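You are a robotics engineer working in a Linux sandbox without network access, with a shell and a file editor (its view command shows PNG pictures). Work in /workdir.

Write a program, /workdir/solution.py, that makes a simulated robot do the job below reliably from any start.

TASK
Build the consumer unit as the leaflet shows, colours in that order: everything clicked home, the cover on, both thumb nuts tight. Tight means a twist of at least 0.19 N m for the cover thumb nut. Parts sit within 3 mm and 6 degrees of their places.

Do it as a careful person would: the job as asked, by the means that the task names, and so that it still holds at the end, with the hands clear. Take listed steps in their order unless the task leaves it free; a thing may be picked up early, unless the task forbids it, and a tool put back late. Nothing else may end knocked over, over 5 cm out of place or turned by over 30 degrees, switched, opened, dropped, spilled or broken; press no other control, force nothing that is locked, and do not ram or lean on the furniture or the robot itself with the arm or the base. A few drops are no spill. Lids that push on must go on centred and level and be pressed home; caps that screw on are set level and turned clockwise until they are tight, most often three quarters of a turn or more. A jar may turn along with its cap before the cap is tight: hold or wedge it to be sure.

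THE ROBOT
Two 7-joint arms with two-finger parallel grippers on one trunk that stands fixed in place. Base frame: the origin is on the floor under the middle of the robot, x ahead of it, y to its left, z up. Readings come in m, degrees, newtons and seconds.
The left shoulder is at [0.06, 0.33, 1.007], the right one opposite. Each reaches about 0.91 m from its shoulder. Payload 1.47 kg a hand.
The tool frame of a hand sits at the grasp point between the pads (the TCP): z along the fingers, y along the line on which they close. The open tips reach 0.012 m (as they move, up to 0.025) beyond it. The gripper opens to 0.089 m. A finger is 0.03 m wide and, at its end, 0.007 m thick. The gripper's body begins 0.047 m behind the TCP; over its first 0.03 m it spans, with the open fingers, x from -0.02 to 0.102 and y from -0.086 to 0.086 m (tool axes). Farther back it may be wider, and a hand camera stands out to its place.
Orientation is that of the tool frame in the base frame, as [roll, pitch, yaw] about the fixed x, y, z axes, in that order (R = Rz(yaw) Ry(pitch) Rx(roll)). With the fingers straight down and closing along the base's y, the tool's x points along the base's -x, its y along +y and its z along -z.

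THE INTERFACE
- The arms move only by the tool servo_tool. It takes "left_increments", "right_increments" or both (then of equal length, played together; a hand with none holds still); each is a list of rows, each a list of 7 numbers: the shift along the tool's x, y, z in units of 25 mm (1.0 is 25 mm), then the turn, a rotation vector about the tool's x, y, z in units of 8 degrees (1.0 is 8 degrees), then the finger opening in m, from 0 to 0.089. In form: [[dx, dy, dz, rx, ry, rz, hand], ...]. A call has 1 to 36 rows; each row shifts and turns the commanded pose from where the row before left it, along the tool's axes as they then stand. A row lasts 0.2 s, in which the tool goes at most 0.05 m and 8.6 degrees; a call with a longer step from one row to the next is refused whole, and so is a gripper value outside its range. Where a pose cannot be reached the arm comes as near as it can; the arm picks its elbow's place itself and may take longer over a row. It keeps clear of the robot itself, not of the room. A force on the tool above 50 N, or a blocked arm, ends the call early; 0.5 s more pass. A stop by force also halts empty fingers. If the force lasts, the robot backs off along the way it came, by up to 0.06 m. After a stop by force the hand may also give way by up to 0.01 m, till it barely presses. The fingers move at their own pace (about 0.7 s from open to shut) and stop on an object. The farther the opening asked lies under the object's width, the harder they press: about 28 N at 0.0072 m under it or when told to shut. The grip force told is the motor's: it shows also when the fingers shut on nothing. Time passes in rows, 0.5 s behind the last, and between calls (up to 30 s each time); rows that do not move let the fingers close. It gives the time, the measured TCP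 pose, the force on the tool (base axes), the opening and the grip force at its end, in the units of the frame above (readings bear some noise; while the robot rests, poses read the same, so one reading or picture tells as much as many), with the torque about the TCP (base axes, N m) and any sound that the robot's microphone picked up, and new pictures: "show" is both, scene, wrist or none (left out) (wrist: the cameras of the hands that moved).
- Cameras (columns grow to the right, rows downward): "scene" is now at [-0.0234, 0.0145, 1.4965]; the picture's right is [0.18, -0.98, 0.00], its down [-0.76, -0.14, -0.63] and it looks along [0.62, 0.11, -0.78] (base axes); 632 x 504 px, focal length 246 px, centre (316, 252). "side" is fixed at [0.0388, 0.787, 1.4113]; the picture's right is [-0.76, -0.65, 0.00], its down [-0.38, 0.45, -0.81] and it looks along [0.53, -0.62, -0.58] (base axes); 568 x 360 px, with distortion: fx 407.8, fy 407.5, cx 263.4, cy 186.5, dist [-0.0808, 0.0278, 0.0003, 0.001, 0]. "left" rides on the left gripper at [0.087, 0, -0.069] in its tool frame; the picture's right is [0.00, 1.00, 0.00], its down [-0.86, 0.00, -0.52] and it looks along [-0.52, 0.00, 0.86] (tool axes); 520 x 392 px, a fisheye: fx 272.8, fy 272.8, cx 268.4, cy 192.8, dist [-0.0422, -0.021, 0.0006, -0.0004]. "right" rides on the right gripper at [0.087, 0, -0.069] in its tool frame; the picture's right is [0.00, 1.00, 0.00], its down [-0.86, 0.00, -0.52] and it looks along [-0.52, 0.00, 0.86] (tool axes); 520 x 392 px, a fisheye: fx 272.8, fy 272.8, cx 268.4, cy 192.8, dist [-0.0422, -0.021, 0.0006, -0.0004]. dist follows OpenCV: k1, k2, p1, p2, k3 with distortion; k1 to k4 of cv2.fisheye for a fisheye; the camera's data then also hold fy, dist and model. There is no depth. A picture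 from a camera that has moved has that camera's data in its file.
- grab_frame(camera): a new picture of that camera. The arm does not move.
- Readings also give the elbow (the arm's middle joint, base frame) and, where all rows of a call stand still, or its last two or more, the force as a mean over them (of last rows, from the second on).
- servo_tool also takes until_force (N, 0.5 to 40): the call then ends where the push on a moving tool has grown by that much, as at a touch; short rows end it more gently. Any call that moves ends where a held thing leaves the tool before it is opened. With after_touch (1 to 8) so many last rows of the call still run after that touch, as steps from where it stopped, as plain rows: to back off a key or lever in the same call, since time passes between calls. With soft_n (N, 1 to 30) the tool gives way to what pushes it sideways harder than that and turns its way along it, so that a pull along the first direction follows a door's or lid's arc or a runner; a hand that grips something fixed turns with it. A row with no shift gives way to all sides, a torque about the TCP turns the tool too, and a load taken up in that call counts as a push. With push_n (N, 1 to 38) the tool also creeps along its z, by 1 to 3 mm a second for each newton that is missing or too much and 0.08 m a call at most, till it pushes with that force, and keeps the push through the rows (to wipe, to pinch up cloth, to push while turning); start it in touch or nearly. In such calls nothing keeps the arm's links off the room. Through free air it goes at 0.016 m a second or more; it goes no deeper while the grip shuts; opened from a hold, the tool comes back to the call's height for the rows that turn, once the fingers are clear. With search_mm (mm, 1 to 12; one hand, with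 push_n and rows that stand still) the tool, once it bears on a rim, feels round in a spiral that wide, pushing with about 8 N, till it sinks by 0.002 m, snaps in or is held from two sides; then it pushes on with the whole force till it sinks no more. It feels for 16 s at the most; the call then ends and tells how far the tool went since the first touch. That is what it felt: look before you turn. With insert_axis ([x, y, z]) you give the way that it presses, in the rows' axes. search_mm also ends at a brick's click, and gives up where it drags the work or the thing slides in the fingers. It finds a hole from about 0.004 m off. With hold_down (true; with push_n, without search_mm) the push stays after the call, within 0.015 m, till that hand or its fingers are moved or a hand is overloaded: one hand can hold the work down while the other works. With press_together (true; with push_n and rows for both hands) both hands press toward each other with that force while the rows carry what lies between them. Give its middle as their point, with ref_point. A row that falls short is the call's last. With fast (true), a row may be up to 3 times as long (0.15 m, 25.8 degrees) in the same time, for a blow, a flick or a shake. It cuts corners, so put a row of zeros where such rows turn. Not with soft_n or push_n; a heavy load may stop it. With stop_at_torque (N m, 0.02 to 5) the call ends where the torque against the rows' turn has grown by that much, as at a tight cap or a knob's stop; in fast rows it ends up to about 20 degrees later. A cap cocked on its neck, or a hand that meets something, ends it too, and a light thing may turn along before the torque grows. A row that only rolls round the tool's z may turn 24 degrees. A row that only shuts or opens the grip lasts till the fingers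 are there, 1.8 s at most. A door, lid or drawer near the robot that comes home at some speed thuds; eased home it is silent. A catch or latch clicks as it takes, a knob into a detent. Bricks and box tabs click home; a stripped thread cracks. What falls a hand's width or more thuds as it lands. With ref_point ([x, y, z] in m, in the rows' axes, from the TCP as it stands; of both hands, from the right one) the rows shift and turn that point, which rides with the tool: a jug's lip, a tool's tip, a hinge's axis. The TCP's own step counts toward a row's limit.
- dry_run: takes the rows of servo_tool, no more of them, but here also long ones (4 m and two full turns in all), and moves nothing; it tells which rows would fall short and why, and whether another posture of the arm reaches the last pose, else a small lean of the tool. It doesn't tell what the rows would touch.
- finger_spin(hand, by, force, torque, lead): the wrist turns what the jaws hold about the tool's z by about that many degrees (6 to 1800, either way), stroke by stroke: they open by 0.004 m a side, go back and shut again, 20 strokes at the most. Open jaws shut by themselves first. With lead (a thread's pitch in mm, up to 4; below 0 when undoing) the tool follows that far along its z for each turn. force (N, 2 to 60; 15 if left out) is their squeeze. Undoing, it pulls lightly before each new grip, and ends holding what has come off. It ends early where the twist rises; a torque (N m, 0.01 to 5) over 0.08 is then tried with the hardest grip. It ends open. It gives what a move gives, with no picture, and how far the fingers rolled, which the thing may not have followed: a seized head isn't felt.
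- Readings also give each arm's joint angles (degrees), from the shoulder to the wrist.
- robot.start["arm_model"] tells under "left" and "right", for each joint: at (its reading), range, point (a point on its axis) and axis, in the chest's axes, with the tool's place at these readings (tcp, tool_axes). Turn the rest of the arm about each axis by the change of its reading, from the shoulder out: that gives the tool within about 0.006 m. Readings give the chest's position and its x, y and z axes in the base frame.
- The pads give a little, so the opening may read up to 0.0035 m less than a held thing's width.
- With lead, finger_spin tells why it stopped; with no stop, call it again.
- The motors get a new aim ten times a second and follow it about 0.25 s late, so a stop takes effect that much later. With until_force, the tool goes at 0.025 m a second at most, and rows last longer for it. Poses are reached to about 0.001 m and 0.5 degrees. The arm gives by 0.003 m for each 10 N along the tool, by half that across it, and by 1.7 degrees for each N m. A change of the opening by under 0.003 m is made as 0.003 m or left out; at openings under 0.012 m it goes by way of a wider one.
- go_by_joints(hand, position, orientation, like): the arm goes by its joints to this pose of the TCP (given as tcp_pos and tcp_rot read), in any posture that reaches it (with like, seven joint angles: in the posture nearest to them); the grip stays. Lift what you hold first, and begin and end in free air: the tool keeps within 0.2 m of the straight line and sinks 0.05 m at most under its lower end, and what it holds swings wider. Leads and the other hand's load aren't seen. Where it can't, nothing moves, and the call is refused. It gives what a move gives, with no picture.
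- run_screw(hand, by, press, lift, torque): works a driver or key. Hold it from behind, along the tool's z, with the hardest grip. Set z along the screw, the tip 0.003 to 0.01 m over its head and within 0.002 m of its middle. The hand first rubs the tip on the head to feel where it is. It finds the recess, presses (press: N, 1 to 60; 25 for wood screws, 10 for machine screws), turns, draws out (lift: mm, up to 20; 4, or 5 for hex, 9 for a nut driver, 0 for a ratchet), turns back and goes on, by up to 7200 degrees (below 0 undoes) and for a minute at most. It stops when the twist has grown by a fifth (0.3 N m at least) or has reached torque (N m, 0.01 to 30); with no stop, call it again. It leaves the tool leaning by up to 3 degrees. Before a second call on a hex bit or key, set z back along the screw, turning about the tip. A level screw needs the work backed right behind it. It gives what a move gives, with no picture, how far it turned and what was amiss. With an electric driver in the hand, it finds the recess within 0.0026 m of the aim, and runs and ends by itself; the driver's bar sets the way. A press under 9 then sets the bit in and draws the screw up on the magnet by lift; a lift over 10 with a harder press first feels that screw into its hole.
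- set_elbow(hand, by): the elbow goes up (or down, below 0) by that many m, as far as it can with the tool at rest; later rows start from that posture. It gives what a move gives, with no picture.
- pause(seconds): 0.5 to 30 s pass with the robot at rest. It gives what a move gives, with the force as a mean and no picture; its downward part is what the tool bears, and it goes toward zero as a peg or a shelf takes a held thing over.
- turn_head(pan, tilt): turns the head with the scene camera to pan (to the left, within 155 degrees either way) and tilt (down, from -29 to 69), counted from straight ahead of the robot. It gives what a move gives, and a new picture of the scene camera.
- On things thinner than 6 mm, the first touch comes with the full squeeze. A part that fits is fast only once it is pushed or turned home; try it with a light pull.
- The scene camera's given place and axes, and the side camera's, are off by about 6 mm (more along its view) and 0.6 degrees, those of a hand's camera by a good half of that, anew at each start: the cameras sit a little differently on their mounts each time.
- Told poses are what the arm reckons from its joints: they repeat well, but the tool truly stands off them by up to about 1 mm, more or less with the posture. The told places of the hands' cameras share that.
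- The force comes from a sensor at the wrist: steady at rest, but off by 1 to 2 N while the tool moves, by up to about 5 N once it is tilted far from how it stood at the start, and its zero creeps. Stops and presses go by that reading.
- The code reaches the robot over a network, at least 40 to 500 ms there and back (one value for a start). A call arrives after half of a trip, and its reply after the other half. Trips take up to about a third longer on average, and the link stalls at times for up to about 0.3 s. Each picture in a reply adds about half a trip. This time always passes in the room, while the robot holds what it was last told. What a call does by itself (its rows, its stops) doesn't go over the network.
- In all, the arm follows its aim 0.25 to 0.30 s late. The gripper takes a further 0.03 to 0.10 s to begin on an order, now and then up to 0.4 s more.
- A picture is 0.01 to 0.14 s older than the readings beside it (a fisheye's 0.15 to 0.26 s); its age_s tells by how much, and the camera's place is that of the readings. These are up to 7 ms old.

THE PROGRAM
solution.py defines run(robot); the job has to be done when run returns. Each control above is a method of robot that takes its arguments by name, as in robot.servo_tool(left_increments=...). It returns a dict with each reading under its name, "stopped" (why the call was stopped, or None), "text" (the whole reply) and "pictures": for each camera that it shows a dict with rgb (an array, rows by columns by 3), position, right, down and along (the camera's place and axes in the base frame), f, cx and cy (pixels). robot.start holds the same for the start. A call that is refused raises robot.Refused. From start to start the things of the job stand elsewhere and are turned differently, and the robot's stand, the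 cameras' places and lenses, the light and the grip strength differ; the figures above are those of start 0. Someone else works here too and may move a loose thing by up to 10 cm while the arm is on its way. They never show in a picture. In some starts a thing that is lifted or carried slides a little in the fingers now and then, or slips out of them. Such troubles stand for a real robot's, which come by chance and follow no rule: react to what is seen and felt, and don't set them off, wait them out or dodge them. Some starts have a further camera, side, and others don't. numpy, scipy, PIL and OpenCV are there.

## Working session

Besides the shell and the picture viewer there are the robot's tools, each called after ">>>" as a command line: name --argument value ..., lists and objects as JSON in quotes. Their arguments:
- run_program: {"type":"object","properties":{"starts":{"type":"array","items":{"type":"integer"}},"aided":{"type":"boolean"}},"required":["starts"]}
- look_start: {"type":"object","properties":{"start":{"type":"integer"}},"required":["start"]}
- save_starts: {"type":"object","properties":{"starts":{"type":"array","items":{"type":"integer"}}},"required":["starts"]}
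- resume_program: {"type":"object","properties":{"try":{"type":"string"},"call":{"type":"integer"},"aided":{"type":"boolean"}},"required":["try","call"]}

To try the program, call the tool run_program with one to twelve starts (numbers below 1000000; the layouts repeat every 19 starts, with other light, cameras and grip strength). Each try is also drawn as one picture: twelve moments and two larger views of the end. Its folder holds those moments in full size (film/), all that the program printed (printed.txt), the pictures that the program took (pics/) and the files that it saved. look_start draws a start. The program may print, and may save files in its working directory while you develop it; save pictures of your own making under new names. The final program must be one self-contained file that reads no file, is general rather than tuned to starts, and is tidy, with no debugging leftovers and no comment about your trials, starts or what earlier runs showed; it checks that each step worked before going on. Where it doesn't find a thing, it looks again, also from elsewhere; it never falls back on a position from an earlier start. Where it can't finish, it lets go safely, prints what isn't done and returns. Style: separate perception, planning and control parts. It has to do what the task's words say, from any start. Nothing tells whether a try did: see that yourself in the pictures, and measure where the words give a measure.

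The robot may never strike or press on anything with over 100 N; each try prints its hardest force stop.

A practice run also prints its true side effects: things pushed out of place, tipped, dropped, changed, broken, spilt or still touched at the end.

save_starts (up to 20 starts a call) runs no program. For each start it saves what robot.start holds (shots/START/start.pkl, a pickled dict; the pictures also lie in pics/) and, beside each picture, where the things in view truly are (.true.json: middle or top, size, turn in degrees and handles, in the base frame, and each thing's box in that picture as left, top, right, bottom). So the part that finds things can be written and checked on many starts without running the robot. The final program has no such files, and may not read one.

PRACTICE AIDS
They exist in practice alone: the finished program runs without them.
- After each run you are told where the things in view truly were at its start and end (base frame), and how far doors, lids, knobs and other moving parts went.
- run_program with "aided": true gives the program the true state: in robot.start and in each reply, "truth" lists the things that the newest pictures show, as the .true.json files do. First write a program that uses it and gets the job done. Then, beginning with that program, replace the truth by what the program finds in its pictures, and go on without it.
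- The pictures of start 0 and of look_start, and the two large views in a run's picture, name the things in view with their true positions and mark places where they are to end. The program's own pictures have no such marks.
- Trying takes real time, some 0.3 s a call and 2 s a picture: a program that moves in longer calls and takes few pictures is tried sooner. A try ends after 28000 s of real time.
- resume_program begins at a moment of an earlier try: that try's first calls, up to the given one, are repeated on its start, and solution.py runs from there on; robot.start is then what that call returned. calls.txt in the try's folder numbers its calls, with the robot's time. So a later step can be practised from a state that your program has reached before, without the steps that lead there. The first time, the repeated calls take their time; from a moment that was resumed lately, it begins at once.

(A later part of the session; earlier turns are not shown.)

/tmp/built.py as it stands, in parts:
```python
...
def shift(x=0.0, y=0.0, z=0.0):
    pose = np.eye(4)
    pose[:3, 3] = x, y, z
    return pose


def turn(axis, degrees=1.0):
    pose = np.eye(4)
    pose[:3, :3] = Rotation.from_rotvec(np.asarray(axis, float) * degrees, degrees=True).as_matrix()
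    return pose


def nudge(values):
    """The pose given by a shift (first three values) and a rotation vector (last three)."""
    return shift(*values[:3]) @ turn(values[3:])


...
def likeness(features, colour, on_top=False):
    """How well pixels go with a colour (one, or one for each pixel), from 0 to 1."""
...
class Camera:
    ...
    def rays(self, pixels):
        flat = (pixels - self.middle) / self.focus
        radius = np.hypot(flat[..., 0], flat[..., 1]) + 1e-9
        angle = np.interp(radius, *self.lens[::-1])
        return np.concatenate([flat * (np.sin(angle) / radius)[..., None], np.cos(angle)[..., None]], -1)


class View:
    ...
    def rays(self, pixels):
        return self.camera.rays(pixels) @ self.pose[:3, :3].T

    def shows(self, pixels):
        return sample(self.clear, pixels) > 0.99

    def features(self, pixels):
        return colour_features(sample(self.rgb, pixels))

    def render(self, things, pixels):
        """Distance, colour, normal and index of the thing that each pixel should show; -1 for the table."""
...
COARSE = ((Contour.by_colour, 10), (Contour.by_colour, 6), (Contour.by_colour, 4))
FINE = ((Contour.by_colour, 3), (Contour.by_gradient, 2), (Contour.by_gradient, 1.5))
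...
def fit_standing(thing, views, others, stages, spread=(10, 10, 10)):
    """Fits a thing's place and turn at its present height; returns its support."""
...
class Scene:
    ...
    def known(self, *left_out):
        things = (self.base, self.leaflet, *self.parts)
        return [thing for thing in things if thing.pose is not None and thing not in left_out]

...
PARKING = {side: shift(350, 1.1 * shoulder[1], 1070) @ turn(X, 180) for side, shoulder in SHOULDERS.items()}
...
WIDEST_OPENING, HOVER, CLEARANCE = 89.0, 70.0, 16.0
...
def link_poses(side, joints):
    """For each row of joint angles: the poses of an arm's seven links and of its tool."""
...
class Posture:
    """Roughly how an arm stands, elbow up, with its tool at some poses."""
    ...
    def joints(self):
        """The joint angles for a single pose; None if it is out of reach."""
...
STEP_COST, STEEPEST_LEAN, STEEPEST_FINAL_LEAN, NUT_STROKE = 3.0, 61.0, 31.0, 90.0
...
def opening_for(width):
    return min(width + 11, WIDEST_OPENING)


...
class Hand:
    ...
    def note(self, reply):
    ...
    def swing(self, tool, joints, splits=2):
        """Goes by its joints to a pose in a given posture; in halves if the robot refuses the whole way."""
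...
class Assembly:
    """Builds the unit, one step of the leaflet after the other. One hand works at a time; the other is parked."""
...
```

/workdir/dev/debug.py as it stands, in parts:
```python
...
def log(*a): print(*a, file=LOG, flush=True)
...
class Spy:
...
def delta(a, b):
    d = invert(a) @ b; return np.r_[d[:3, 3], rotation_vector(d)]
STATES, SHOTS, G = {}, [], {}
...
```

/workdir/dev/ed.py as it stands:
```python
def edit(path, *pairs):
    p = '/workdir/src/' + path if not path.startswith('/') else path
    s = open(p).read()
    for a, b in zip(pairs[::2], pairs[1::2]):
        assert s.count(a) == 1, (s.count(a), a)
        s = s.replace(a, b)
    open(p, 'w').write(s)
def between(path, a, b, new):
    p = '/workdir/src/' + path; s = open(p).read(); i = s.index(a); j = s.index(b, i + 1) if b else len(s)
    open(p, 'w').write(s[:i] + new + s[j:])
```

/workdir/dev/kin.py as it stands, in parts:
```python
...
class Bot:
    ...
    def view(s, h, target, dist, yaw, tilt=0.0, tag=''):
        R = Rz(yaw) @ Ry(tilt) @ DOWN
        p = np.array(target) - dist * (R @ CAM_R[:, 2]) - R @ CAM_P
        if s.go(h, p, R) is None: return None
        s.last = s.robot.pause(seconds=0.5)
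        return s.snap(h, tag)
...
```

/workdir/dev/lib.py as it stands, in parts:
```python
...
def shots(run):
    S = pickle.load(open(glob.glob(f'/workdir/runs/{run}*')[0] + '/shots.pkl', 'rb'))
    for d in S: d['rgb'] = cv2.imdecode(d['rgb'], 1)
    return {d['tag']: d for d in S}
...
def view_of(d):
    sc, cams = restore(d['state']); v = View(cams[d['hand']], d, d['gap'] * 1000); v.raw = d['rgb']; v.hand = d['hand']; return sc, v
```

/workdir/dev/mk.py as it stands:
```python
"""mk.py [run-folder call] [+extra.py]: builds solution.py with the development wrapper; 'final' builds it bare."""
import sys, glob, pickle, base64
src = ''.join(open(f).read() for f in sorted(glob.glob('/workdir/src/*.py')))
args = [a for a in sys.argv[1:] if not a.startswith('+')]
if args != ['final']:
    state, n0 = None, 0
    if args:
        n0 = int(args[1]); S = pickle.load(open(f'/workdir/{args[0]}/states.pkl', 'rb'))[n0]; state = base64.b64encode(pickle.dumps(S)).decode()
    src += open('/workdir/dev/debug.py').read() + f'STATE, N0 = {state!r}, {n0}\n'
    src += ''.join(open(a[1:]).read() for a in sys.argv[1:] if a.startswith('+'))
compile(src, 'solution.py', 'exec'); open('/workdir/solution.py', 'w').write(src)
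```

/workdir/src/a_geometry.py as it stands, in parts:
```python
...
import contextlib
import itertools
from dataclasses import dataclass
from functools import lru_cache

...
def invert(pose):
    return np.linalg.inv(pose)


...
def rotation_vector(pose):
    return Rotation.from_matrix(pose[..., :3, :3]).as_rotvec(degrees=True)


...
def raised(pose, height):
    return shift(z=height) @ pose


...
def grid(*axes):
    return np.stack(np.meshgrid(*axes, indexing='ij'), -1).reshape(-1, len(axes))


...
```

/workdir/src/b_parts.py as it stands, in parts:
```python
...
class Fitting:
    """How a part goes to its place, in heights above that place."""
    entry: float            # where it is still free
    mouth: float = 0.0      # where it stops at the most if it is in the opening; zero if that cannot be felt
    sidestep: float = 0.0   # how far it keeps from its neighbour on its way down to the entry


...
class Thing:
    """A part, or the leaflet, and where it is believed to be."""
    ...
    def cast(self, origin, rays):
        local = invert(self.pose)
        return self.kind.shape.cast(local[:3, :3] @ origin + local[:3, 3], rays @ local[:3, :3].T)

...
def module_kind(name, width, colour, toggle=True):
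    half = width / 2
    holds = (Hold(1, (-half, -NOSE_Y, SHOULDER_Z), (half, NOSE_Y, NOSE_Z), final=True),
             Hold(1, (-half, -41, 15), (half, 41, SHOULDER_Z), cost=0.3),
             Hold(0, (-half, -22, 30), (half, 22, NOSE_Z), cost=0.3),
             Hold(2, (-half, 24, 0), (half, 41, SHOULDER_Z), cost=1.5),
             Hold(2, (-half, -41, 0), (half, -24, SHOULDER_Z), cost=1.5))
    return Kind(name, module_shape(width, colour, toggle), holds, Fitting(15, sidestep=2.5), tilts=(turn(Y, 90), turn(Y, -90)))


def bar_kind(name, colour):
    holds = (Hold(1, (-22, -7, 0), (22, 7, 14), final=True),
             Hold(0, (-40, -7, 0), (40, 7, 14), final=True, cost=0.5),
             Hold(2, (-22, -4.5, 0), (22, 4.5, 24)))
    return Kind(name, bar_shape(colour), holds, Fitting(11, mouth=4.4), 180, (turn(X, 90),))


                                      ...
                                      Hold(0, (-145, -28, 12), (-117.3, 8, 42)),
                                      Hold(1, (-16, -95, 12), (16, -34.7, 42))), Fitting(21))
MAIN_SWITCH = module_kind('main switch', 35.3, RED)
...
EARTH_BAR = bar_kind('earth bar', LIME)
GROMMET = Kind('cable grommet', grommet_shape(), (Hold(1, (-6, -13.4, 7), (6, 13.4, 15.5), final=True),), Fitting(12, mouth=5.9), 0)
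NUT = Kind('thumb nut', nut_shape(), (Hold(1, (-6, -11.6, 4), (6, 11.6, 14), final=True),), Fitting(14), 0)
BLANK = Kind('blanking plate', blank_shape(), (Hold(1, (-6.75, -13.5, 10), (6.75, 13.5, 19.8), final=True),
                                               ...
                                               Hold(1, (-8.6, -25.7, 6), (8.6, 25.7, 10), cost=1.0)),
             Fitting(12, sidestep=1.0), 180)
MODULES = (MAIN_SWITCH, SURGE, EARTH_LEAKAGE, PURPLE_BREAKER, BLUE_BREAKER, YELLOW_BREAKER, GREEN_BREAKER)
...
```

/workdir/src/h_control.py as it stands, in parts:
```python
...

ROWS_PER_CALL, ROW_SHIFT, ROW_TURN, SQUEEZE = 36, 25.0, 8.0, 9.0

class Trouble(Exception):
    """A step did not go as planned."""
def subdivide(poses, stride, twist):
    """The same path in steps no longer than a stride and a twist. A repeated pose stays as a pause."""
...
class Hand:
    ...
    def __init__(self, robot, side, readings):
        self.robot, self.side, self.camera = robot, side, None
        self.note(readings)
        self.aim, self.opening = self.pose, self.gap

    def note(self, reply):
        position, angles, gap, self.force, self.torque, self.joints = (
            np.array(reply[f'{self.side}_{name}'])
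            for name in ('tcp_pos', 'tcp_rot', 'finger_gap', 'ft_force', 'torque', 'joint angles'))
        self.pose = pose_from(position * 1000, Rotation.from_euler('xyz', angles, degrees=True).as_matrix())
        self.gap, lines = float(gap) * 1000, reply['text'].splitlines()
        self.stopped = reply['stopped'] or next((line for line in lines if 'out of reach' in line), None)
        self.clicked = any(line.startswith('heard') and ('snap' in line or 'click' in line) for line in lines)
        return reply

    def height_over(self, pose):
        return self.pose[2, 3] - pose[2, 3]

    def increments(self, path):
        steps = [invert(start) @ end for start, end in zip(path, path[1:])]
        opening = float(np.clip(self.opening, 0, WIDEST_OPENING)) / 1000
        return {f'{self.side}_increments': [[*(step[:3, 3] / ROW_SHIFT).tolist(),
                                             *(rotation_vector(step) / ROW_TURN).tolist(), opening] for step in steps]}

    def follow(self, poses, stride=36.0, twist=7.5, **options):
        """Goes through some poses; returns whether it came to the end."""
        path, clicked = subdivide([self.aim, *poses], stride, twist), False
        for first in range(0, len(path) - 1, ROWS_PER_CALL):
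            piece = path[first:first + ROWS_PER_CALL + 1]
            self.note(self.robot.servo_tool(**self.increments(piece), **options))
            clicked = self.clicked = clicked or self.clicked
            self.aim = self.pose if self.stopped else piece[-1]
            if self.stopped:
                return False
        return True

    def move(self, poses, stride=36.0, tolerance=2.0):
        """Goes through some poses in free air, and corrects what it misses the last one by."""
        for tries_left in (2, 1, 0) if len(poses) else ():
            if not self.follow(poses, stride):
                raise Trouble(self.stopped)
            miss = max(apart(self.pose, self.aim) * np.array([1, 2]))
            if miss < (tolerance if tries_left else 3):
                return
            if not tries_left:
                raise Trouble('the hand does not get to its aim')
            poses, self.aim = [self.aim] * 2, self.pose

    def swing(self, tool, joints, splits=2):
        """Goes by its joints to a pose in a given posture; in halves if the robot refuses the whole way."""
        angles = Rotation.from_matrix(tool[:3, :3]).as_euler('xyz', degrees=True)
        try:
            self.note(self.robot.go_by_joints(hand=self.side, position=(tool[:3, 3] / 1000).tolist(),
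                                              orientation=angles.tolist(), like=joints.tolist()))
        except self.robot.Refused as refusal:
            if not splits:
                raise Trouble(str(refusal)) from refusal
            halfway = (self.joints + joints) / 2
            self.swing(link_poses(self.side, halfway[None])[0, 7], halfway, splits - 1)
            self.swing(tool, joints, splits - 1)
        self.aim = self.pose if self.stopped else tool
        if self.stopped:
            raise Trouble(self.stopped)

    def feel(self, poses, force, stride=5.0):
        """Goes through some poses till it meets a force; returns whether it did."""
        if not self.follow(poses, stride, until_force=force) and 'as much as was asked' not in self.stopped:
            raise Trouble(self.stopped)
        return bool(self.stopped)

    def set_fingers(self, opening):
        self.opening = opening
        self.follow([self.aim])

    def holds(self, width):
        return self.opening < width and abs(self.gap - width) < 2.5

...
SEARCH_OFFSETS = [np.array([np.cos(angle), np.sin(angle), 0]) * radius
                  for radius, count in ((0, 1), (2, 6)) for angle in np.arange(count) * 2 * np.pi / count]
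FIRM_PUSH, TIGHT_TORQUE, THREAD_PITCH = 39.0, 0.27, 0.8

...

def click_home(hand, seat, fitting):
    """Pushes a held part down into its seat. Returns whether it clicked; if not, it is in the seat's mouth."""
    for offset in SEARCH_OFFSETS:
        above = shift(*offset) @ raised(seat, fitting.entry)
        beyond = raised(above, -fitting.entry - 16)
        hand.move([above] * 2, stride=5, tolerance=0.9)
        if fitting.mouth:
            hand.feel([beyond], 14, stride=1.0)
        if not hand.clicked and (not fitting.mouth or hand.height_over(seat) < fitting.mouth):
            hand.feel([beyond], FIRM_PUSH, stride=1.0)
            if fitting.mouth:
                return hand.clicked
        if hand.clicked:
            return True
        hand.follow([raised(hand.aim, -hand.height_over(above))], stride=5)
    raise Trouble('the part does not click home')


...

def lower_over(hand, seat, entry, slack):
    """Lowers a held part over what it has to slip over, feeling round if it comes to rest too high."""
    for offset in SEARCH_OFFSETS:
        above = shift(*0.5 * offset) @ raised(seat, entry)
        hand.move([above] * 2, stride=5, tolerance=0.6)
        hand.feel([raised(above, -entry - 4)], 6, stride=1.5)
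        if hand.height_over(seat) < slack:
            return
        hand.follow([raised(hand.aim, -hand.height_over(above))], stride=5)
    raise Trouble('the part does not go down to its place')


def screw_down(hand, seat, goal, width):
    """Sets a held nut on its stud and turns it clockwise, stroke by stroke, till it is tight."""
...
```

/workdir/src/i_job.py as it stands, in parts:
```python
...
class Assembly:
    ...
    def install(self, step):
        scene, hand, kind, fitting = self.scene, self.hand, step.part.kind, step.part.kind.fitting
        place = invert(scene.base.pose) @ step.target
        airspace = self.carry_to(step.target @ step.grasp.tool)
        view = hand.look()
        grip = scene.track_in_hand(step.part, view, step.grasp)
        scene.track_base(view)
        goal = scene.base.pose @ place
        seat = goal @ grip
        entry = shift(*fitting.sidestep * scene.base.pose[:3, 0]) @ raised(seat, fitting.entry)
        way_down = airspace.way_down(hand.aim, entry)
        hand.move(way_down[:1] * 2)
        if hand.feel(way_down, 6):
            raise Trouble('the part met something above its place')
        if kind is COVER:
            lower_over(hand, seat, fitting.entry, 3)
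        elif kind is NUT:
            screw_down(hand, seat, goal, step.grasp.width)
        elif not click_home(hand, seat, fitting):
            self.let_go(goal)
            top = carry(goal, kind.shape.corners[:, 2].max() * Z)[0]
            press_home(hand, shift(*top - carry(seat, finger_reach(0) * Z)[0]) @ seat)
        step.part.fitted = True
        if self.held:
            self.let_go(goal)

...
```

```bash
cd /workdir && cat runs/019_start6/log.txt | cut -c1-250; cat > dev/x_drift.py <<'EOF'

def run(robot):
    spy = G['spy'] = Spy(robot, 0); A = Assembly(spy); h = A.hands['left']
    for side, x in A.hands.items(): x.swing(PARKING[side], Posture(side, PARKING[side]).joints())
    p = shift(620, 250, 950) @ turn(Z, -20) @ turn(Y, -2.5) @ turn(X, 180)
    def rows(n, row, **opt):
        a = h.pose; h.note(spy.servo_tool(left_increments=[[*(np.array(row[:3]) / 25).tolist(), *(np.array(row[3:]) / 8).tolist(), 0.05]] * n, **opt))
        e = a
        for _ in range(n): e = e @ nudge(np.array(row, float))
        return delta(e, h.pose)
    for row in ([0.03, 0.1, 0.03, 0, 0, 0], [0.37, 0.62, 0.13, 0, 0, 0], [0, 0, 0, 0.03, 0.1, 0.37], [0, 0.1, 0, 0.15, 0, 3.0], [0.04, 0, 1.0, 0, 0, 0]):
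        for opt in ({}, dict(until_force=20), dict(stop_at_torque=0.2)):
            h.swing(p, Posture('left', p).joints())
            try: log(row, opt, rows(30, row, **opt))
            except spy.Refused as e: pass
    h.swing(p, Posture('left', p).joints()); out = []
    for k in range(12):
        rows(2, [0, 0, 5 * (-1) ** k, 0, 0, 0]); out.append(delta(p, h.pose)[:3])
    log(*out[1::2])
    h.swing(p, Posture('left', p).joints()); out = []
    for k in range(12):
        rows(13, [0, 0.1 * (-1) ** k, 0, 0.3 * (-1) ** k, 0, 7 * (-1) ** k]); out.append(delta(p, h.pose)[:3])
    log(*out[1::2])
EOF
python dev/mk.py +dev/x_drift.py
```

```text
plain [ 0.3 -0.3  0.2] [ 0.  -0.2  0.2] [-0.2 -0.3  0.1] [-0.1 -0.4  0.1] [ 0.1 -0.3  0.3] [-0.1 -0.3  0. ] [-0.2  0.1  0.3] [ 0.  -0.2  0.2] 36.7
sink [ 0.  -0.2 -0.3] [ 0.1 -0.4 -0.3] [-0.1  0.3 -0.1] [-0.3  0.5 -0.2] [-0.2 -0.1 -0.2] [-0.1  0.5 -0.2] [ 0.2  0.5 -0.3] [ 0.2  0.2 -0.1] 63.4
torque [ 0.4 -0.3  0. ] [-0.1  0.2 -0.1] [-0.2 -0.3  0.1] [-0.3 -0.  -0.3] [-0.2  0.4  0.1] [-0.1  0.4  0.2] [-0.1  0.3 -0.3] [-0.2 -0.1  0.4] 90.2
fingers [0.3 0.4 0.2] [-0.1  0.3  0. ] [-0.  -0.2  0.4] [-0.3  0.2 -0.2] [ 0.1 -0.4 -0.2] [-0.  -0.4 -0.2] [ 0.1 -0.5  0. ] [-0.  -0.4 -0.1] 127.2
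until [0.1 0.3 0.2] [-0.1  0.4  0.1] [ 0.2 -0.3  0.3] [-0.1  0.1  0.4] [-0.1  0.1  0. ] [-0.3 -0.4 -0.1] [0.4 0.1 0.3] [ 0.3 -0.2  0.5] 153.9
```

>>> run_program --starts '[6]'

```text
start 6: the program ran to its end; ended at 191 s after 59 calls; force stops 0; side effects: none; picture: runs/023_start6/film.png
truly, at the start (base frame, m): consumer unit cover middle [0.698, 0.526, 0.761], turned -121.0 degrees; main switch module middle [0.504, -0.288, 0.758], turned -114.0 degrees; surge module middle [0.747, -0.282, 0.749], turned 112.0 degrees; earth leakage module middle [0.881, -0.118, 0.758], turned -78.0 degrees; purple breaker middle [0.628, -0.123, 0.778], turned -76.0 degrees; purple breaker middle [0.502, -0.075, 0.778], turned -74.0 degrees; blue breaker middle [0.748, -0.197, 0.778], turned -99.0 degrees; yellow breaker middle [0.643, -0.174, 0.778], turned -99.0 degrees; green breaker middle [0.655, -0.078, 0.778], turned -91.0 degrees; green breaker middle [0.522, -0.154, 0.778], turned -91.0 degrees; neutral bar middle [0.52, 0.069, 0.747], turned 155.0 degrees; earth bar middle [0.457, 0.17, 0.747], turned -119.0 degrees; cable grommet middle [0.559, -0.019, 0.751], turned 107.0 degrees; cable grommet middle [0.748, -0.1, 0.751], turned -45.0 degrees; blanking plate middle [0.641, -0.26, 0.75], turned -111.0 degrees; cover thumb nut middle [0.519, 0.253, 0.747], turned -49.0 degrees
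truly, at the end (base frame, m): consumer unit cover middle [0.698, 0.526, 0.761], turned -121.0 degrees; main switch module middle [0.504, -0.288, 0.758], turned -114.0 degrees; surge module middle [0.747, -0.282, 0.749], turned 112.0 degrees; earth leakage module middle [0.881, -0.118, 0.758], turned -78.0 degrees; purple breaker middle [0.628, -0.123, 0.778], turned -76.0 degrees; purple breaker middle [0.502, -0.075, 0.778], turned -74.0 degrees; blue breaker middle [0.748, -0.197, 0.778], turned -99.0 degrees; yellow breaker middle [0.643, -0.174, 0.778], turned -99.0 degrees; green breaker middle [0.655, -0.078, 0.778], turned -91.0 degrees; green breaker middle [0.522, -0.154, 0.778], turned -91.0 degrees; neutral bar middle [0.52, 0.069, 0.747], turned 155.0 degrees; earth bar middle [0.457, 0.17, 0.747], turned -119.0 degrees; cable grommet middle [0.559, -0.019, 0.751], turned 107.0 degrees; cable grommet middle [0.748, -0.1, 0.751], turned -45.0 degrees; blanking plate middle [0.641, -0.26, 0.75], turned -111.0 degrees; cover thumb nut middle [0.519, 0.253, 0.747], turned -49.0 degrees
```

```bash
cd /workdir && cat runs/023_start6/log.txt | cut -c1-250
```

```text
[0.03, 0.1, 0.03, 0, 0, 0] {} [-0.5 -0.7 -1.3  0.   0.2 -0.1]
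[0.03, 0.1, 0.03, 0, 0, 0] {'until_force': 20} [-0.3  0.9 -0.9 -0.   0.   0. ]
[0.03, 0.1, 0.03, 0, 0, 0] {'stop_at_torque': 0.2} [-0.4  0.3 -0.8 -0.   0.   0. ]
[0.37, 0.62, 0.13, 0, 0, 0] {} [ 0.9 -0.4  0.1 -0.   0.   0.1]
[0.37, 0.62, 0.13, 0, 0, 0] {'until_force': 20} [ 0.4 -0.6 -1.6 -0.   0.   0. ]
[0.37, 0.62, 0.13, 0, 0, 0] {'stop_at_torque': 0.2} [ 0.8 -0.9 -1.  -0.   0.   0. ]
[0, 0, 0, 0.03, 0.1, 0.37] {} [-0.1 -0.5 -0.1 -0.1 -0.1  0. ]
[0, 0, 0, 0.03, 0.1, 0.37] {'until_force': 20} [-0.2  0.2  0.4  0.6 -0.  -0.2]
[0, 0, 0, 0.03, 0.1, 0.37] {'stop_at_torque': 0.2} [ 0.  -0.7 -0.6 -0.  -0.3 -0.2]
[0, 0.1, 0, 0.15, 0, 3.0] {} [-0.3  0.7  0.3 -0.1 -0.2 -0.1]
[0, 0.1, 0, 0.15, 0, 3.0] {'until_force': 20} [ 0.3 -0.4  0.1  0.1  0.  -0.2]
[0, 0.1, 0, 0.15, 0, 3.0] {'stop_at_torque': 0.2} [ 0.8  0.2 -0.6  0.1  0.1 -0.1]
[0.04, 0, 1.0, 0, 0, 0] {} [-0.9 -0.2  0.3 -0.  -0.   0.1]
[0.04, 0, 1.0, 0, 0, 0] {'until_force': 20} [-1.2 -0.5  0.3  0.  -0.  -0. ]
[0.04, 0, 1.0, 0, 0, 0] {'stop_at_torque': 0.2} [-0.4 -0.5 -0.7  0.   0.1  0. ]
[ 0.3 -0.2 -0.1] [ 0.2 -0.2 -0.3] [-0.2 -0.2  0.4] [ 0.1 -0.3 -0.2] [ 0.1 -0.1 -0.2] [ 0.2 -0.2 -0.2]
[ 0.2  0.3 -0.2] [0.1 0.4 0. ] [0.1 0.6 0.3] [ 0.2  0.6 -0.6] [ 0.6 -0.1  0.5] [ 0.6  0.8 -0.3]
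```

```bash
cd /workdir && grep -h "heard" runs/018_*/log.txt | sed 's/#[0-9]*//' | sort | uniq -c | cut -c1-250; grep -n -A16 "surge module r" runs/018_start0/log.txt | cut -c1-190 | head -50
```

```text
      1        go_by_joints ['heard: thud', 'stopped (left hand): the held thing left the tool; the commanded pose is now the measured one']
      5        servo_tool ['heard: pop']
99:#392 t775 surge module r1 [ 736. -288.] right w82 lean 0/0 roll 105/-43 -> [549.  90.] tip [ 7.3  0.  32.2] c17.2 cpu3.8
100-   check #398 [ 0.   0.1 -0.5  0.2  0.  -0. ] 
101:#407 t806 surge module r1 [549.  90.] left w82 lean 60/30 roll 13/19 -> [515.  90.] tip [-5.7  0.  21.4] c11.0 cpu3.2
102-   check #413 [ 0.  -1.1 -0.8 -0.1  0.   0. ] 
103-      #418 go_by_joints REFUSED it found no way there; nothing moved
104-      #419 go_by_joints REFUSED it found no way there; nothing moved
105:#426 t839 surge module r0 [515.  90.] left w45 lean 0/0 roll 29/102 FINAL tip [13.  0. 50.] c3.8 cpu0.4
106-   check #430 [-1.   0.3  0.   0.   0.  -0.2] 
107-   inhand [ 0.6  0.7 -2.1  0.8 -0.5  0.4] 0.77 224
108-   base #436 [-0.1  0.3 -0. ] [695.2 135.3]
109-     feel 39.0 False [2.9 0.9 6.5]  gap 44.8
110-     feel 39.0 False [1.2 4.8 6.5]  gap 44.8
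111-      #449 servo_tool ['heard: pop']
112-     feel 39.0 False [-0.8  1.4  7. ] CLICK gap 44.8
113-#452 t894 earth leakage module r2 [ 604. -235.] right w82 lean 30/60 roll -68/-2 -> [515.  90.] tip [-8.3  0.  23.1] c11.0 cpu4.6
114-   check #459 [ 0.   0.2 -0.2  0.2 -0.   0. ] 
115-      #464 go_by_joints REFUSED it found no way there; nothing moved
116-      #466 go_by_joints REFUSED it found no way there; nothing moved
117-#472 t927 earth leakage module r0 [515.  90.] left w45 lean 0/0 roll 43/104 FINAL tip [ 2.9  0.  50. ] c3.3 cpu0.5
118-   check #477 [-0.9 -0.5  0.   0.   0.  -0.2] 
119-   inhand [ 0.5 -0.4 -0.7 -0.1 -0.4 -0.3] 0.98 106
120-   base #483 [-0.2  0.3 -0. ] [695.5 135.4]
121-     feel 39.0 False [-0.8 -0.4 -0.1] CLICK gap 44.8
```

```bash
cd /workdir && grep -B3 -A2 "heard: pop" runs/018_*/log.txt | cut -c6-150 | grep -v "inhand\|base #"; grep -h -A9 "bar r.*FINAL" runs/018_start[0369]/log.txt | grep "FINAL\|feel\|TROUB" | grep -v "switch" | cut -c1-130 | head -60
```

```text
018_start0/log.txt-     feel 39.0 False [2.9 0.9 6.5]  gap 44.8
018_start0/log.txt-     feel 39.0 False [1.2 4.8 6.5]  gap 44.8
018_start0/log.txt:      #449 servo_tool ['heard: pop']
018_start0/log.txt-     feel 39.0 False [-0.8  1.4  7. ] CLICK gap 44.8
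018_start0/log.txt-#452 t894 earth leakage module r2 [ 604. -235.] right w82 lean 30/60 roll -68/-2 -> [515.  90.] tip [-8.3  0.  23.1] c11.0 cpu

018_start5/log.txt-     feel 39.0 False [4.  2.6 9.4]  gap 45.6
018_start5/log.txt-     feel 39.0 False [2.4 3.2 9. ]  gap 45.2
018_start5/log.txt:      #371 servo_tool ['heard: pop']
018_start5/log.txt-     feel 39.0 True [0.7 2.5 9.1]  gap 45.2
018_start5/log.txt-     feel 39.0 False [0.4 1.1 8.7]  gap 44.9

018_start6/log.txt-   TROUBLE in press_home the part cannot be pressed home
018_start6/log.txt-#63 t156 cable grommet r0 [619. 164.] left w27 lean 0/0 roll 16/16 FINAL tip [4.3 0.  9.2] c4.4 cpu1.7
018_start6/log.txt-   check #67 [ 0.2  0.3  0.   0.   0.  -0. ] 
018_start6/log.txt:      #71 servo_tool ['heard: pop']

018_start6/log.txt-     feel 39.0 False [0.5 0.8 0.1]  gap 44.8
018_start6/log.txt-     feel 39.0 False [1.  2.8 6.1]  gap 45.1
018_start6/log.txt-   TROUBLE in click_home the part does not click home
018_start6/log.txt:      #302 servo_tool ['heard: pop']
018_start6/log.txt-     feel 5 False [ 134.1 -167.4   -8.6]  gap 44.8
018_start6/log.txt-     feel 3 True [ 134.3 -167.5  -15.2]  gap 44.8

018_start6/log.txt-     feel 39.0 False [2.5 1.4 7.5]  gap 45.1
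018_start6/log.txt-     feel 39.0 False [0.5 5.3 7.3]  gap 45.1
018_start6/log.txt:      #393 servo_tool ['heard: pop']
018_start6/log.txt-     feel 39.0 False [1.  1.6 7.3]  gap 44.8
018_start6/log.txt-     feel 39.0 False [-0.7  0.8  7.2]  gap 44.8
#129 t260 neutral bar r0 [515.  90.] left w14 lean 0/0 roll -47/100 FINAL tip [-0.   0.   8.1] c5.1 cpu0.3
     feel 14 True [ 1.   0.2 -0.1]  gap 14.0
     feel 39.0 False [ 0.8  0.2 -1.3]  gap 14.0
     feel 39.0 False [0.8 2.5 4.2]  gap 8.0
   TROUBLE in press_home the part cannot be pressed home
#151 t302 neutral bar r0 [757. 214.] left w14 lean 0/0 roll -81/-81 FINAL tip [3.6 0.  8.1] c6.3 cpu0.2
     feel 14 True [-0.3  0.6  0.2]  gap 14.0
     feel 39.0 False [-0.3  0.8  0. ]  gap 14.0
     feel 39.0 False [0.3 1.3 1. ]  gap 8.0
     feel 5 stopped 8.0 above
#221 t432 earth bar r0 [515. 180.] left w14 lean 20/20 roll -40/95 FINAL tip [-9.8  0.  12.9] c10.4 cpu1.5
     feel 14 True [0.3 0.2 2.3]  gap 14.0
     feel 39.0 False [-0.1 -0.2  1. ] CLICK gap 14.0
#108 t230 neutral bar r0 [520. 230.] left w80 lean 0/0 roll 43/14 FINAL tip [0.  8.7 9.2] c6.7 cpu0.4
     feel 14 True [-0.7  2.   3.3]  gap 79.9
     feel 39.0 False [-0.8  2.5  1.2]  gap 79.9
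   TROUBLE in press_home stopped in row 4 (left hand): the held thing left the tool; the commanded pose is now the measured one
#129 t267 neutral bar r0 [757. 162.] left w80 lean 10/10 roll 16/16 FINAL tip [-0.  11.1  7.6] c7.7 cpu1.5
     feel 14 True [ 1.   2.6 -0.5]  gap 79.9
     feel 39.0 False [ 1.4  5.2 -1.4]  gap 79.9
     feel 39.0 False [ -0.8  -0.5 -16.5]  gap 0.0
   TROUBLE in press_home the part cannot be pressed home
#150 t310 neutral bar r0 [757. 162.] left w80 lean 10/10 roll 16/16 FINAL tip [-0.  -5.7 11.8] c8.0 cpu1.5
#127 t284 neutral bar r0 [525.  85.] left w14 lean 0/0 roll -32/99 FINAL tip [-0.   0.   8.1] c4.9 cpu0.4
     feel 14 True [0.  0.6 1.5]  gap 14.0
     feel 39.0 False [ 0.   0.3 -1.5] CLICK gap 14.0
#177 t380 earth bar r0 [515. 100.] left w80 lean 10/10 roll 73/21 FINAL tip [-0.  11.3  8.8] c8.9 cpu1.4
     feel 14 True [0.3 0.2 0.9]  gap 80.1
     feel 39.0 False [-0.3  1.8 -3.4] CLICK gap 80.1
#146 t318 neutral bar r0 [530. 175.] left w80 lean 10/10 roll 64/21 FINAL tip [-0.  11.1  7.6] c7.7 cpu1.6
     feel 14 True [1.1 2.7 3.8]  gap 80.0
     feel 39.0 False [1.6 5.1 1.2]  gap 80.0
     feel 39.0 False [-1.   4.4 -4.9]  gap 73.9
   TROUBLE in press_home the part cannot be pressed home
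#167 t366 neutral bar r0 [757. 113.] left w80 lean 10/10 roll 21/21 FINAL tip [-0.  11.1  7.6] c7.7 cpu1.4
```

```bash
cd /workdir && for s in 5 6; do echo == $s; awk '/main switch r.*FINAL|surge module r.*FINAL/{p=1} /earth leakage module r/{p=0} p' runs/018_start$s/log.txt | grep -v "check\|REFUSED" | cut -c1-140; done
```

```text
== 5
#182 t368 main switch r0 [ 705. -127.] left w45 lean 20/20 roll 39/-98 FINAL tip [-11.1   0.   52. ] c8.3 cpu4.0
   inhand [-1.3  0.7 -1.   1.3  0.5  0.1] 0.87 214
   base #193 [-0.6  0.7 -0. ] [645.5  85.3]
     feel 39.0 False [0.3 0.6 0.8]  gap 45.2
     feel 39.0 False [0.8 4.8 8.6]  gap 45.2
     feel 39.0 False [-1.1  1.4  0.5]  gap 44.9
     feel 39.0 False [-1.5  0.6  0.5]  gap 44.9
     feel 39.0 False [-0.9  0.2  0.3]  gap 44.9
     feel 39.0 False [2.9 2.5 8.6]  gap 44.9
     feel 39.0 False [1.1 2.2 7.2]  gap 44.9
   TROUBLE in click_home the part does not click home
     feel 5 False [328.6  52.2  -9.1]  gap 44.9
     feel 3 True [328.5  52.5 -10.5]  gap 44.9
   found again #239 main switch [ 704.8 -126.8] -> (array([ 705. , -125.9,  778.5]), 0)
#239 t496 main switch r0 [ 705. -126.] right w45 lean 0/0 roll -23/21 -> [450. -10.] tip [ 0.  0. 50.] c8.8 cpu3.2
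#251 t520 main switch r0 [450. -10.] left w45 lean 0/0 roll 101/-76 FINAL tip [ 0.  0. 50.] c3.2 cpu0.5
   inhand [-1.4  0.6  0.8  0.5  1.   0.2] 0.86 162
   base #262 [-0.1  0.1 -0. ] [645.7  85.4]
     feel 39.0 False [1.1 1.1 0.7]  gap 44.9
     feel 39.0 True [ 1.1 -0.5 -0.4] CLICK gap 44.9
#270 t563 surge module r1 [ 719. -385.] right w82 lean 10/10 roll 3/109 -> [ 715. -484.] tip [ 3.8  0.  32.9] c18.6 cpu5.4
#285 t593 surge module r1 [ 715. -484.] right w45 lean 45/45 roll -118/-63 -> [485. 175.] tip [-4.4  0.  56.8] c13.1 cpu4.0
#300 t624 surge module r0 [485. 175.] left w45 lean 0/0 roll -26/108 FINAL tip [13.  0. 50.] c3.8 cpu0.3
#305 t632 surge module r0 [483. 179.] left w45 lean 0/0 roll -26/108 FINAL tip [13.  0. 50.] c3.8 cpu0.3
      #313 go_by_joints ['stopped (left hand): the held thing left the tool; the commanded pose is now the measured one']
   TROUBLE in swing stopped (left hand): the held thing left the tool; the commanded pose is now the measured one
   found again #322 surge module [498.9 176.2] -> (array([448.1, 194.6, 748.8]), 1)
#322 t654 surge module r1 [477. 177.] left w82 lean 0/0 roll -13/-72 -> [494. 277.] tip [ 7.3  0.  32.2] c15.7 cpu3.7
#335 t677 surge module r1 [494. 277.] left w82 lean 30/60 roll 58/17 -> [485. 310.] tip [-0.6  0.  25.4] c11.0 cpu4.0
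     feel 3 stopped 13.3 above
#348 t701 surge module r0 [485. 310.] left w45 lean 0/0 roll 46/-72 FINAL tip [13.  0. 50.] c3.8 cpu0.4
   inhand [ 0.5 -0.1 -1.1 -0.1  0.4  0.2] 0.4 184
   base #358 [ 0.  -0.1 -0. ] [645.6  85.4]
     feel 39.0 False [4.  2.6 9.4]  gap 45.6
     feel 39.0 False [2.4 3.2 9. ]  gap 45.2
      #371 servo_tool ['heard: pop']
     feel 39.0 True [0.7 2.5 9.1]  gap 45.2
     feel 39.0 False [0.4 1.1 8.7]  gap 44.9
     feel 39.0 False [4.3 0.6 8.6]  gap 44.9
     feel 39.0 True [3.9 0.1 8.6]  gap 44.9
     feel 39.0 False [2.9 3.9 8.5]  gap 44.9
   TROUBLE in click_home the part does not click home
     feel 5 False [-174.5 -139.9   -8.6]  gap 44.9
     feel 3 True [-174.2 -139.6  -10.5]  gap 44.9
   found again #404 surge module [485. 310.] -> (array([485.6, 309.9, 773.8]), 0)
#404 t821 surge module r0 [486. 310.] left w45 lean 0/0 roll 49/108 FINAL tip [13.  0. 50.] c3.8 cpu0.3
   inhand [-0.4 -0.8 -0.5 -0.3  0.2 -0.3] 0.98 198
   base #413 [-0.4 -0.  -0. ] [645.5  85.8]
     feel 39.0 False [1.9 0.1 0. ] CLICK gap 44.9
== 6
#211 t451 main switch r0 [515. 100.] left w45 lean 0/0 roll 57/99 FINAL tip [ 0.  0. 50.] c3.2 cpu0.5
   inhand [-0.1 -0.7  0.2 -0.4 -0.  -0.4] 0.97 160
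   base #222 [-0.5 -0.  -0. ] [694.3 134.9]
     feel 39.0 False [0.3 1.4 0.2]  gap 45.1
     feel 39.0 False [ 0.1  2.  -0.1]  gap 45.1
     feel 39.0 False [-0.2  1.8 -0.2]  gap 45.1
     feel 39.0 False [-1.   0.8 -0.1]  gap 45.1
     feel 39.0 False [-0.3  0.7  0. ]  gap 45.1
     feel 39.0 False [2.7 2.7 7.5]  gap 45.1
     feel 39.0 False [ 0.2  1.8 -0.3]  gap 45.1
   TROUBLE in click_home the part does not click home
     feel 5 False [ 133.9 -167.4   -8. ]  gap 45.1
     feel 3 True [ 134.2 -167.2  -14.7]  gap 45.1
   found again #268 main switch [515. 100.] -> (array([514.9,  99.4, 778.5]), 0)
#268 t583 main switch r0 [515.  99.] left w45 lean 0/0 roll -123/-81 FINAL tip [ 0.  0. 50.] c3.5 cpu0.6
   inhand [ 0.1  0.4 -0.2  0.5  0.   0.2] 0.91 179
   base #278 [ 0.5  0.2 -0. ] [694.5 134.4]
     feel 39.0 False [0.1 1.1 0.1]  gap 44.8
     feel 39.0 False [0.  1.9 0. ]  gap 45.1
     feel 39.0 False [-0.5  1.5 -0.2]  gap 45.1
     feel 39.0 False [-0.7  0.6  0.1]  gap 44.8
     feel 39.0 False [-0.1  0.4 -0.1]  gap 44.8
     feel 39.0 False [0.5 0.8 0.1]  gap 44.8
     feel 39.0 False [1.  2.8 6.1]  gap 45.1
   TROUBLE in click_home the part does not click home
      #302 servo_tool ['heard: pop']
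     feel 5 False [ 134.1 -167.4   -8.6]  gap 44.8
     feel 3 True [ 134.3 -167.5  -15.2]  gap 44.8
   found again #316 main switch [514.9  99.4] -> (array([515.6,  99.3, 778.5]), 0)
#316 t708 main switch r0 [516.  99.] left w45 lean 0/0 roll 59/100 FINAL tip [14.3  0.  50. ] c3.8 cpu0.5
   inhand [-2.7 -0.8  4.  -1.4  1.2 -0.4] 0.93 190
   base #326 [-0.4 -0.3  0. ] [694.2 134.8]
     feel 39.0 False [0.4 1.3 3.4]  gap 45.1
     feel 39.0 True [-0.   7.5 11.7]  gap 45.1
     feel 39.0 True [-2.2  0.9  2.3] CLICK gap 45.1
#339 t767 surge module r1 [ 761. -310.] right w82 lean 0/0 roll -68/96 -> [ 695. -361.] tip [ 7.3  0.  32.2] c17.4 cpu4.2
#354 t800 surge module r1 [ 695. -361.] right w82 lean 30/60 roll -61/-5 -> [515. 100.] tip [-0.6  0.  25.4] c12.1 cpu3.5
#370 t846 surge module r0 [515. 100.] left w45 lean 0/0 roll 56/-78 FINAL tip [13.  0. 50.] c3.8 cpu0.5
   inhand [ 0.1 -0.1 -0.4  0.   0.5  0. ] 0.43 193
   base #381 [ 0.5  0.5 -0. ] [694.7 134.3]
     feel 39.0 False [2.5 1.4 7.5]  gap 45.1
     feel 39.0 False [0.5 5.3 7.3]  gap 45.1
      #393 servo_tool ['heard: pop']
     feel 39.0 False [1.  1.6 7.3]  gap 44.8
     feel 39.0 False [-0.7  0.8  7.2]  gap 44.8
     feel 39.0 False [1.2 0.4 7.1]  gap 44.8
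     feel 39.0 False [3.3 0.1 6.6]  gap 44.8
     feel 39.0 False [3.8 0.8 6.6]  gap 44.8
   TROUBLE in click_home the part does not click home
     feel 5 False [  86.2 -156.7   -8.6]  gap 44.8
     feel 3 True [  86.4 -156.2  -15.5]  gap 44.8
   found again #429 surge module [515. 100.] -> (array([513.8,  99.5, 773.8]), 0)
#429 t985 surge module r0 [514.  99.] left w45 lean 0/0 roll 58/102 FINAL tip [13.  0. 50.] c3.8 cpu0.4
   inhand [-1.5 -1.   0.9 -0.6  0.5  0. ] 0.98 197
   base #439 [-0.9 -0.1 -0. ] [694.6 135.2]
     feel 39.0 False [0.6 1.  0.6] CLICK gap 44.8
```

```bash
cd /workdir && python - <<'EOF'
exec(open('dev/ed.py').read())
edit('h_control.py',
"ROWS_PER_CALL, ROW_SHIFT, ROW_TURN, SQUEEZE = 36, 25.0, 8.0, 9.0", "ROWS_PER_CALL, ROW_UNITS, SQUEEZE = 36, np.repeat([25.0, 8.0], 3), 9.0",
"        self.robot, self.side, self.camera = robot, side, None\n", "        self.robot, self.side, self.camera = robot, side, None\n        self.latched = False    # whether the last thing heard was a part clicking home\n",
"""        self.clicked = any(line.startswith('heard') and ('snap' in line or 'click' in line) for line in lines)
""", """        for sound in re.findall('snap|click|pop', ' '.join(line for line in lines if line.startswith('heard'))):
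            self.latched = sound != 'pop'
""")
edit('a_geometry.py', "import itertools\n", "import itertools\nimport re\n")
between('h_control.py', "    def increments(self, path):", "    def move(self", '''    def increments(self, path):
        """The rows for a path. The arm takes shifts in tenths of a millimetre, so each makes up for the last."""
        rows, pose = [], path[0]
        for end in path[1:]:
            step = invert(pose) @ end
            motion = np.append(step[:3, 3].round(1), rotation_vector(step).round(2))
            rows.append([*(motion / ROW_UNITS).tolist(), float(np.clip(self.opening, 0, WIDEST_OPENING)) / 1000])
            pose = pose @ nudge(motion)
        return {f'{self.side}_increments': rows}

    def follow(self, poses, stride=36.0, twist=7.5, **options):
        """Goes through some poses; returns whether it came to the end."""
        path = subdivide([self.aim, *poses], stride, twist)
        for first in range(0, len(path) - 1, ROWS_PER_CALL):
            piece = path[first:first + ROWS_PER_CALL + 1]
            self.note(self.robot.servo_tool(**self.increments(piece), **options))
            self.aim = self.pose if self.stopped else piece[-1]
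            if self.stopped:
                return False
        return True

''')
between('h_control.py', "    def swing(self", "    def feel(self", '''    def swing(self, tool, joints, splits=2):
        """Goes by its joints to a pose in a given posture. A way that is refused is gone in pieces, or by rows."""
        angles = Rotation.from_matrix(tool[:3, :3]).as_euler('xyz', degrees=True)
        try:
            self.note(self.robot.go_by_joints(hand=self.side, position=(tool[:3, 3] / 1000).tolist(),
                                              orientation=angles.tolist(), like=joints.tolist()))
        except self.robot.Refused:
            way = np.linspace(self.joints, joints, 5)
            tools = link_poses(self.side, way)[:, 7]
            if splits:
                self.swing(tools[2], way[2], splits - 1)
                return self.swing(tool, joints, splits - 1)
            self.follow([*tools[1:-1], tool])
        self.aim = self.pose if self.stopped else tool
        if self.stopped:
            raise Trouble(self.stopped)

''')
between('h_control.py', "def click_home", None, '''def press(hand, force, depth):
    """Pushes straight down till it meets a force or has gone some way, and eases off."""
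    if not hand.feel([raised(hand.aim, -depth)], force, stride=1.0):
        hand.follow([hand.pose])


def click_home(hand, seat, fitting):
    """Pushes a held part down into its seat. Returns whether it clicked; if not, it is in the seat's mouth."""
    hand.latched = False
    for offset in SEARCH_OFFSETS:
        above = shift(*offset) @ raised(seat, fitting.entry)
        hand.move([above] * 2, stride=5, tolerance=0.9)
        press(hand, LIGHT_PUSH, fitting.entry + 10)
        if hand.height_over(seat) < fitting.mouth:
            press(hand, FIRM_PUSH, 30)
            return hand.latched
        hand.follow([raised(hand.aim, -hand.height_over(above))], stride=5)
    raise Trouble('the part does not go into its seat')


def press_home(hand, tool):
    """Presses on a part with the shut fingers; tool is their pose when it is home."""
    above = raised(tool, 12)
    hand.move([raised(hand.aim, max(-hand.height_over(above), 0))])
    hand.set_fingers(0)
    for _ in range(2):
        hand.move([above], stride=5)
        press(hand, LIGHT_PUSH, 20)
        press(hand, FIRM_PUSH, 30)
        if hand.latched:
            return
    raise Trouble('the part does not click home')


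def lower_over(hand, seat, entry, slack):
    """Lowers a held part over what it has to slip over, feeling round if it comes to rest too high."""
    for offset in SEARCH_OFFSETS:
        above = shift(*0.6 * offset) @ raised(seat, entry)
        hand.move([above] * 2, stride=5, tolerance=0.7)
        hand.feel([raised(above, -entry - 4)], 6, stride=1.5)
        if hand.height_over(seat) < slack:
            return
        hand.follow([raised(hand.aim, -hand.height_over(above))], stride=5)
    raise Trouble('the part does not go down to its place')


class Screwing:
    """Turns a held nut down its stud in strokes. The tool may lean, so it swings round the stud, not round itself."""

    def __init__(self, hand, seat, stud, width):
        self.hand, self.seat, self.stud, self.width = hand, seat, stud, width
        self.angle, self.height = 0.0, hand.height_over(seat)

    def pose(self, angle, height):
        return shift(*self.stud, height) @ turn(Z, angle) @ shift(*-self.stud) @ self.seat

    def turn_to(self, angle, sink=0.0, **options):
        """Swings to an angle; returns whether it came there."""
        count = max(1, int(np.ceil(abs(angle - self.angle) / 7)))
        steps = np.linspace((self.angle, self.height), (angle, max(self.height - sink, 0.3)), count + 1)[1:]
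        arrived = self.hand.follow([self.pose(*step) for step in steps], **options)
        self.angle, self.height = rotation_vector(self.hand.aim @ invert(self.seat))[2], steps[-1, 1]
        if not arrived and 'torque grew' not in self.hand.stopped:
            raise Trouble(self.hand.stopped)
        return arrived

    def twist(self):
        """The torque about the stud that holds the nut back."""
        lever = (self.hand.pose[:3, 3] - np.append(self.stud, 0)) / 1000
        return self.hand.torque[2] + np.cross(lever, self.hand.force)[2]

    def tighten(self, idle, readings):
        """Goes on in small steps to the end of the stroke; returns whether the nut got tight."""
        while self.angle > -NUT_STROKE / 2 + 1:
            self.turn_to(self.angle - 4)
            readings.append(self.twist() - idle)
            if np.mean(readings[-2:]) > TIGHT_TORQUE or np.sum(np.array(readings) > 0.8 * TIGHT_TORQUE) > 5:
                return True
        return False

    def run(self):
        hand, half, readings = self.hand, NUT_STROKE / 2, [0.0]
        self.turn_to(half)
        idle = self.twist()
        lower_over(hand, self.pose(half, 0), NUT.fitting.entry, 7.5)
        self.height = hand.height_over(self.seat) - 1
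        for _ in range(MOST_STROKES):
            if not self.turn_to(-half, THREAD_PITCH * NUT_STROKE / 360, stop_at_torque=0.08):
                if self.tighten(idle, readings):
                    return
            hand.set_fingers(opening_for(self.width))
            self.turn_to(half)
            idle = self.twist()
            hand.set_fingers(self.width - SQUEEZE)
            if not hand.holds(self.width):
                raise Trouble('the nut has left its stud')
        raise Trouble('the nut does not get tight')
''')
edit('h_control.py', "FIRM_PUSH, TIGHT_TORQUE, THREAD_PITCH = 39.0, 0.27, 0.8", "LIGHT_PUSH, FIRM_PUSH = 14.0, 39.0\nTIGHT_TORQUE, THREAD_PITCH, MOST_STROKES = 0.27, 0.8, 40")
edit('i_job.py', "screw_down(hand, seat, goal, step.grasp.width)", "Screwing(hand, seat, goal[:2, 3], step.grasp.width).run()")
edit('b_parts.py', "Fitting(15, sidestep=2.5)", "Fitting(15, 6.0, 2.5)", "Fitting(11, mouth=4.4)", "Fitting(11, 4.4)", "Fitting(12, mouth=5.9)", "Fitting(12, 5.9)", "Fitting(12, sidestep=1.0)", "Fitting(12, 7.0, 1.0)", "Fitting(21)", "Fitting(21, 3.0)", "Fitting(14)", "Fitting(14, 7.5)",
 "    mouth: float = 0.0      # where it stops at the most if it is in the opening; zero if that cannot be felt", "    mouth: float            # where a light push leaves it at the most if it has found the way in")
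edit('h_control.py', "def lower_over(hand, seat, entry, slack):", "def lower_over(hand, seat, fitting):", "shift(*0.6 * offset) @ raised(seat, entry)", "shift(*0.6 * offset) @ raised(seat, fitting.entry)", "raised(above, -entry - 4)", "raised(above, -fitting.entry - 4)", "< slack:", "< fitting.mouth:", "NUT.fitting.entry, 7.5)", "NUT.fitting)")
edit('i_job.py', "lower_over(hand, seat, fitting.entry, 3)", "lower_over(hand, seat, fitting)")
EOF
cat > /tmp/t.py <<'EOF'
exec(open('dev/lib.py').read())
def agreement(view, thing, rival, others):
    pixels = grid(*(np.arange(2.0, n - 2, 2) for n in view.clear.shape))[:, ::-1]
    pixels = pixels[view.shows(pixels)]
    pixels = pixels[np.isfinite(thing.cast(view.eye, view.rays(pixels))[0]) | np.isfinite(rival.cast(view.eye, view.rays(pixels))[0])]
    a, b = (view.render([t, *others], pixels)[1] for t in (thing, rival)); d = a != b
    f = view.features(pixels[d]); return d.sum(), likeness(f, a[d]).mean(), likeness(f, b[d]).mean()
for run in ('018_start0', '018_start5', '018_start6'):
  S = shots(run); L = open(f'runs/{run}/log.txt').read()
  for m in re.finditer(r'#\d+ t\d+ (\D*?) r(\d) \[(.*?)\].*\n(?:      .*\n)*   check #(\d+)', L):
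    if 'surge' not in m[1]: continue
    sc, v = view_of(S[int(m[4])]); xy = np.array(m[3].split(), float)
    p = min((p for p in sc.parts if p.pose is not None and p.kind.name == m[1]), key=lambda p: np.linalg.norm(p.pose[:2, 3] - xy))
    fit_standing(p, [v], sc.known(p), COARSE[1:] + FINE)
    print(run, m[4], m[1], m[2], np.round(agreement(v, p, Thing(p.kind, p.pose @ turn(Z, 180)), sc.known(p)), 2))
EOF
python /tmp/t.py
```

```text
018_start0 398 surge module 1 [ 0. nan nan]
018_start0 413 surge module 1 [68.    0.03  0.22]
018_start0 430 surge module 0 [210.     0.01   0.75]
018_start5 277 surge module 1 [35.    0.01  0.06]
018_start5 289 surge module 1 [32.    0.02  0.31]
018_start5 305 surge module 0 [209.     0.01   0.68]
018_start5 308 surge module 0 [224.     0.02   0.69]
018_start5 326 surge module 1 [ 0. nan nan]
018_start5 339 surge module 1 [254.     0.02   0.67]
018_start5 352 surge module 0 [171.     0.02   0.69]
018_start5 407 surge module 0 [221.     0.73   0.01]
018_start6 346 surge module 1 [ 0. nan nan]
018_start6 359 surge module 1 [212.     0.02   0.05]
018_start6 375 surge module 0 [142.     0.02   0.7 ]
018_start6 433 surge module 0 [179.     0.74   0.02]/tmp/t.py:7: RuntimeWarning: Mean of empty slice.
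  f = view.features(pixels[d]); return d.sum(), likeness(f, a[d]).mean(), likeness(f, b[d]).mean()
numpy/_core/_methods.py:144: RuntimeWarning: invalid value encountered in divide
  ret = ret.dtype.type(ret / rcount)
```

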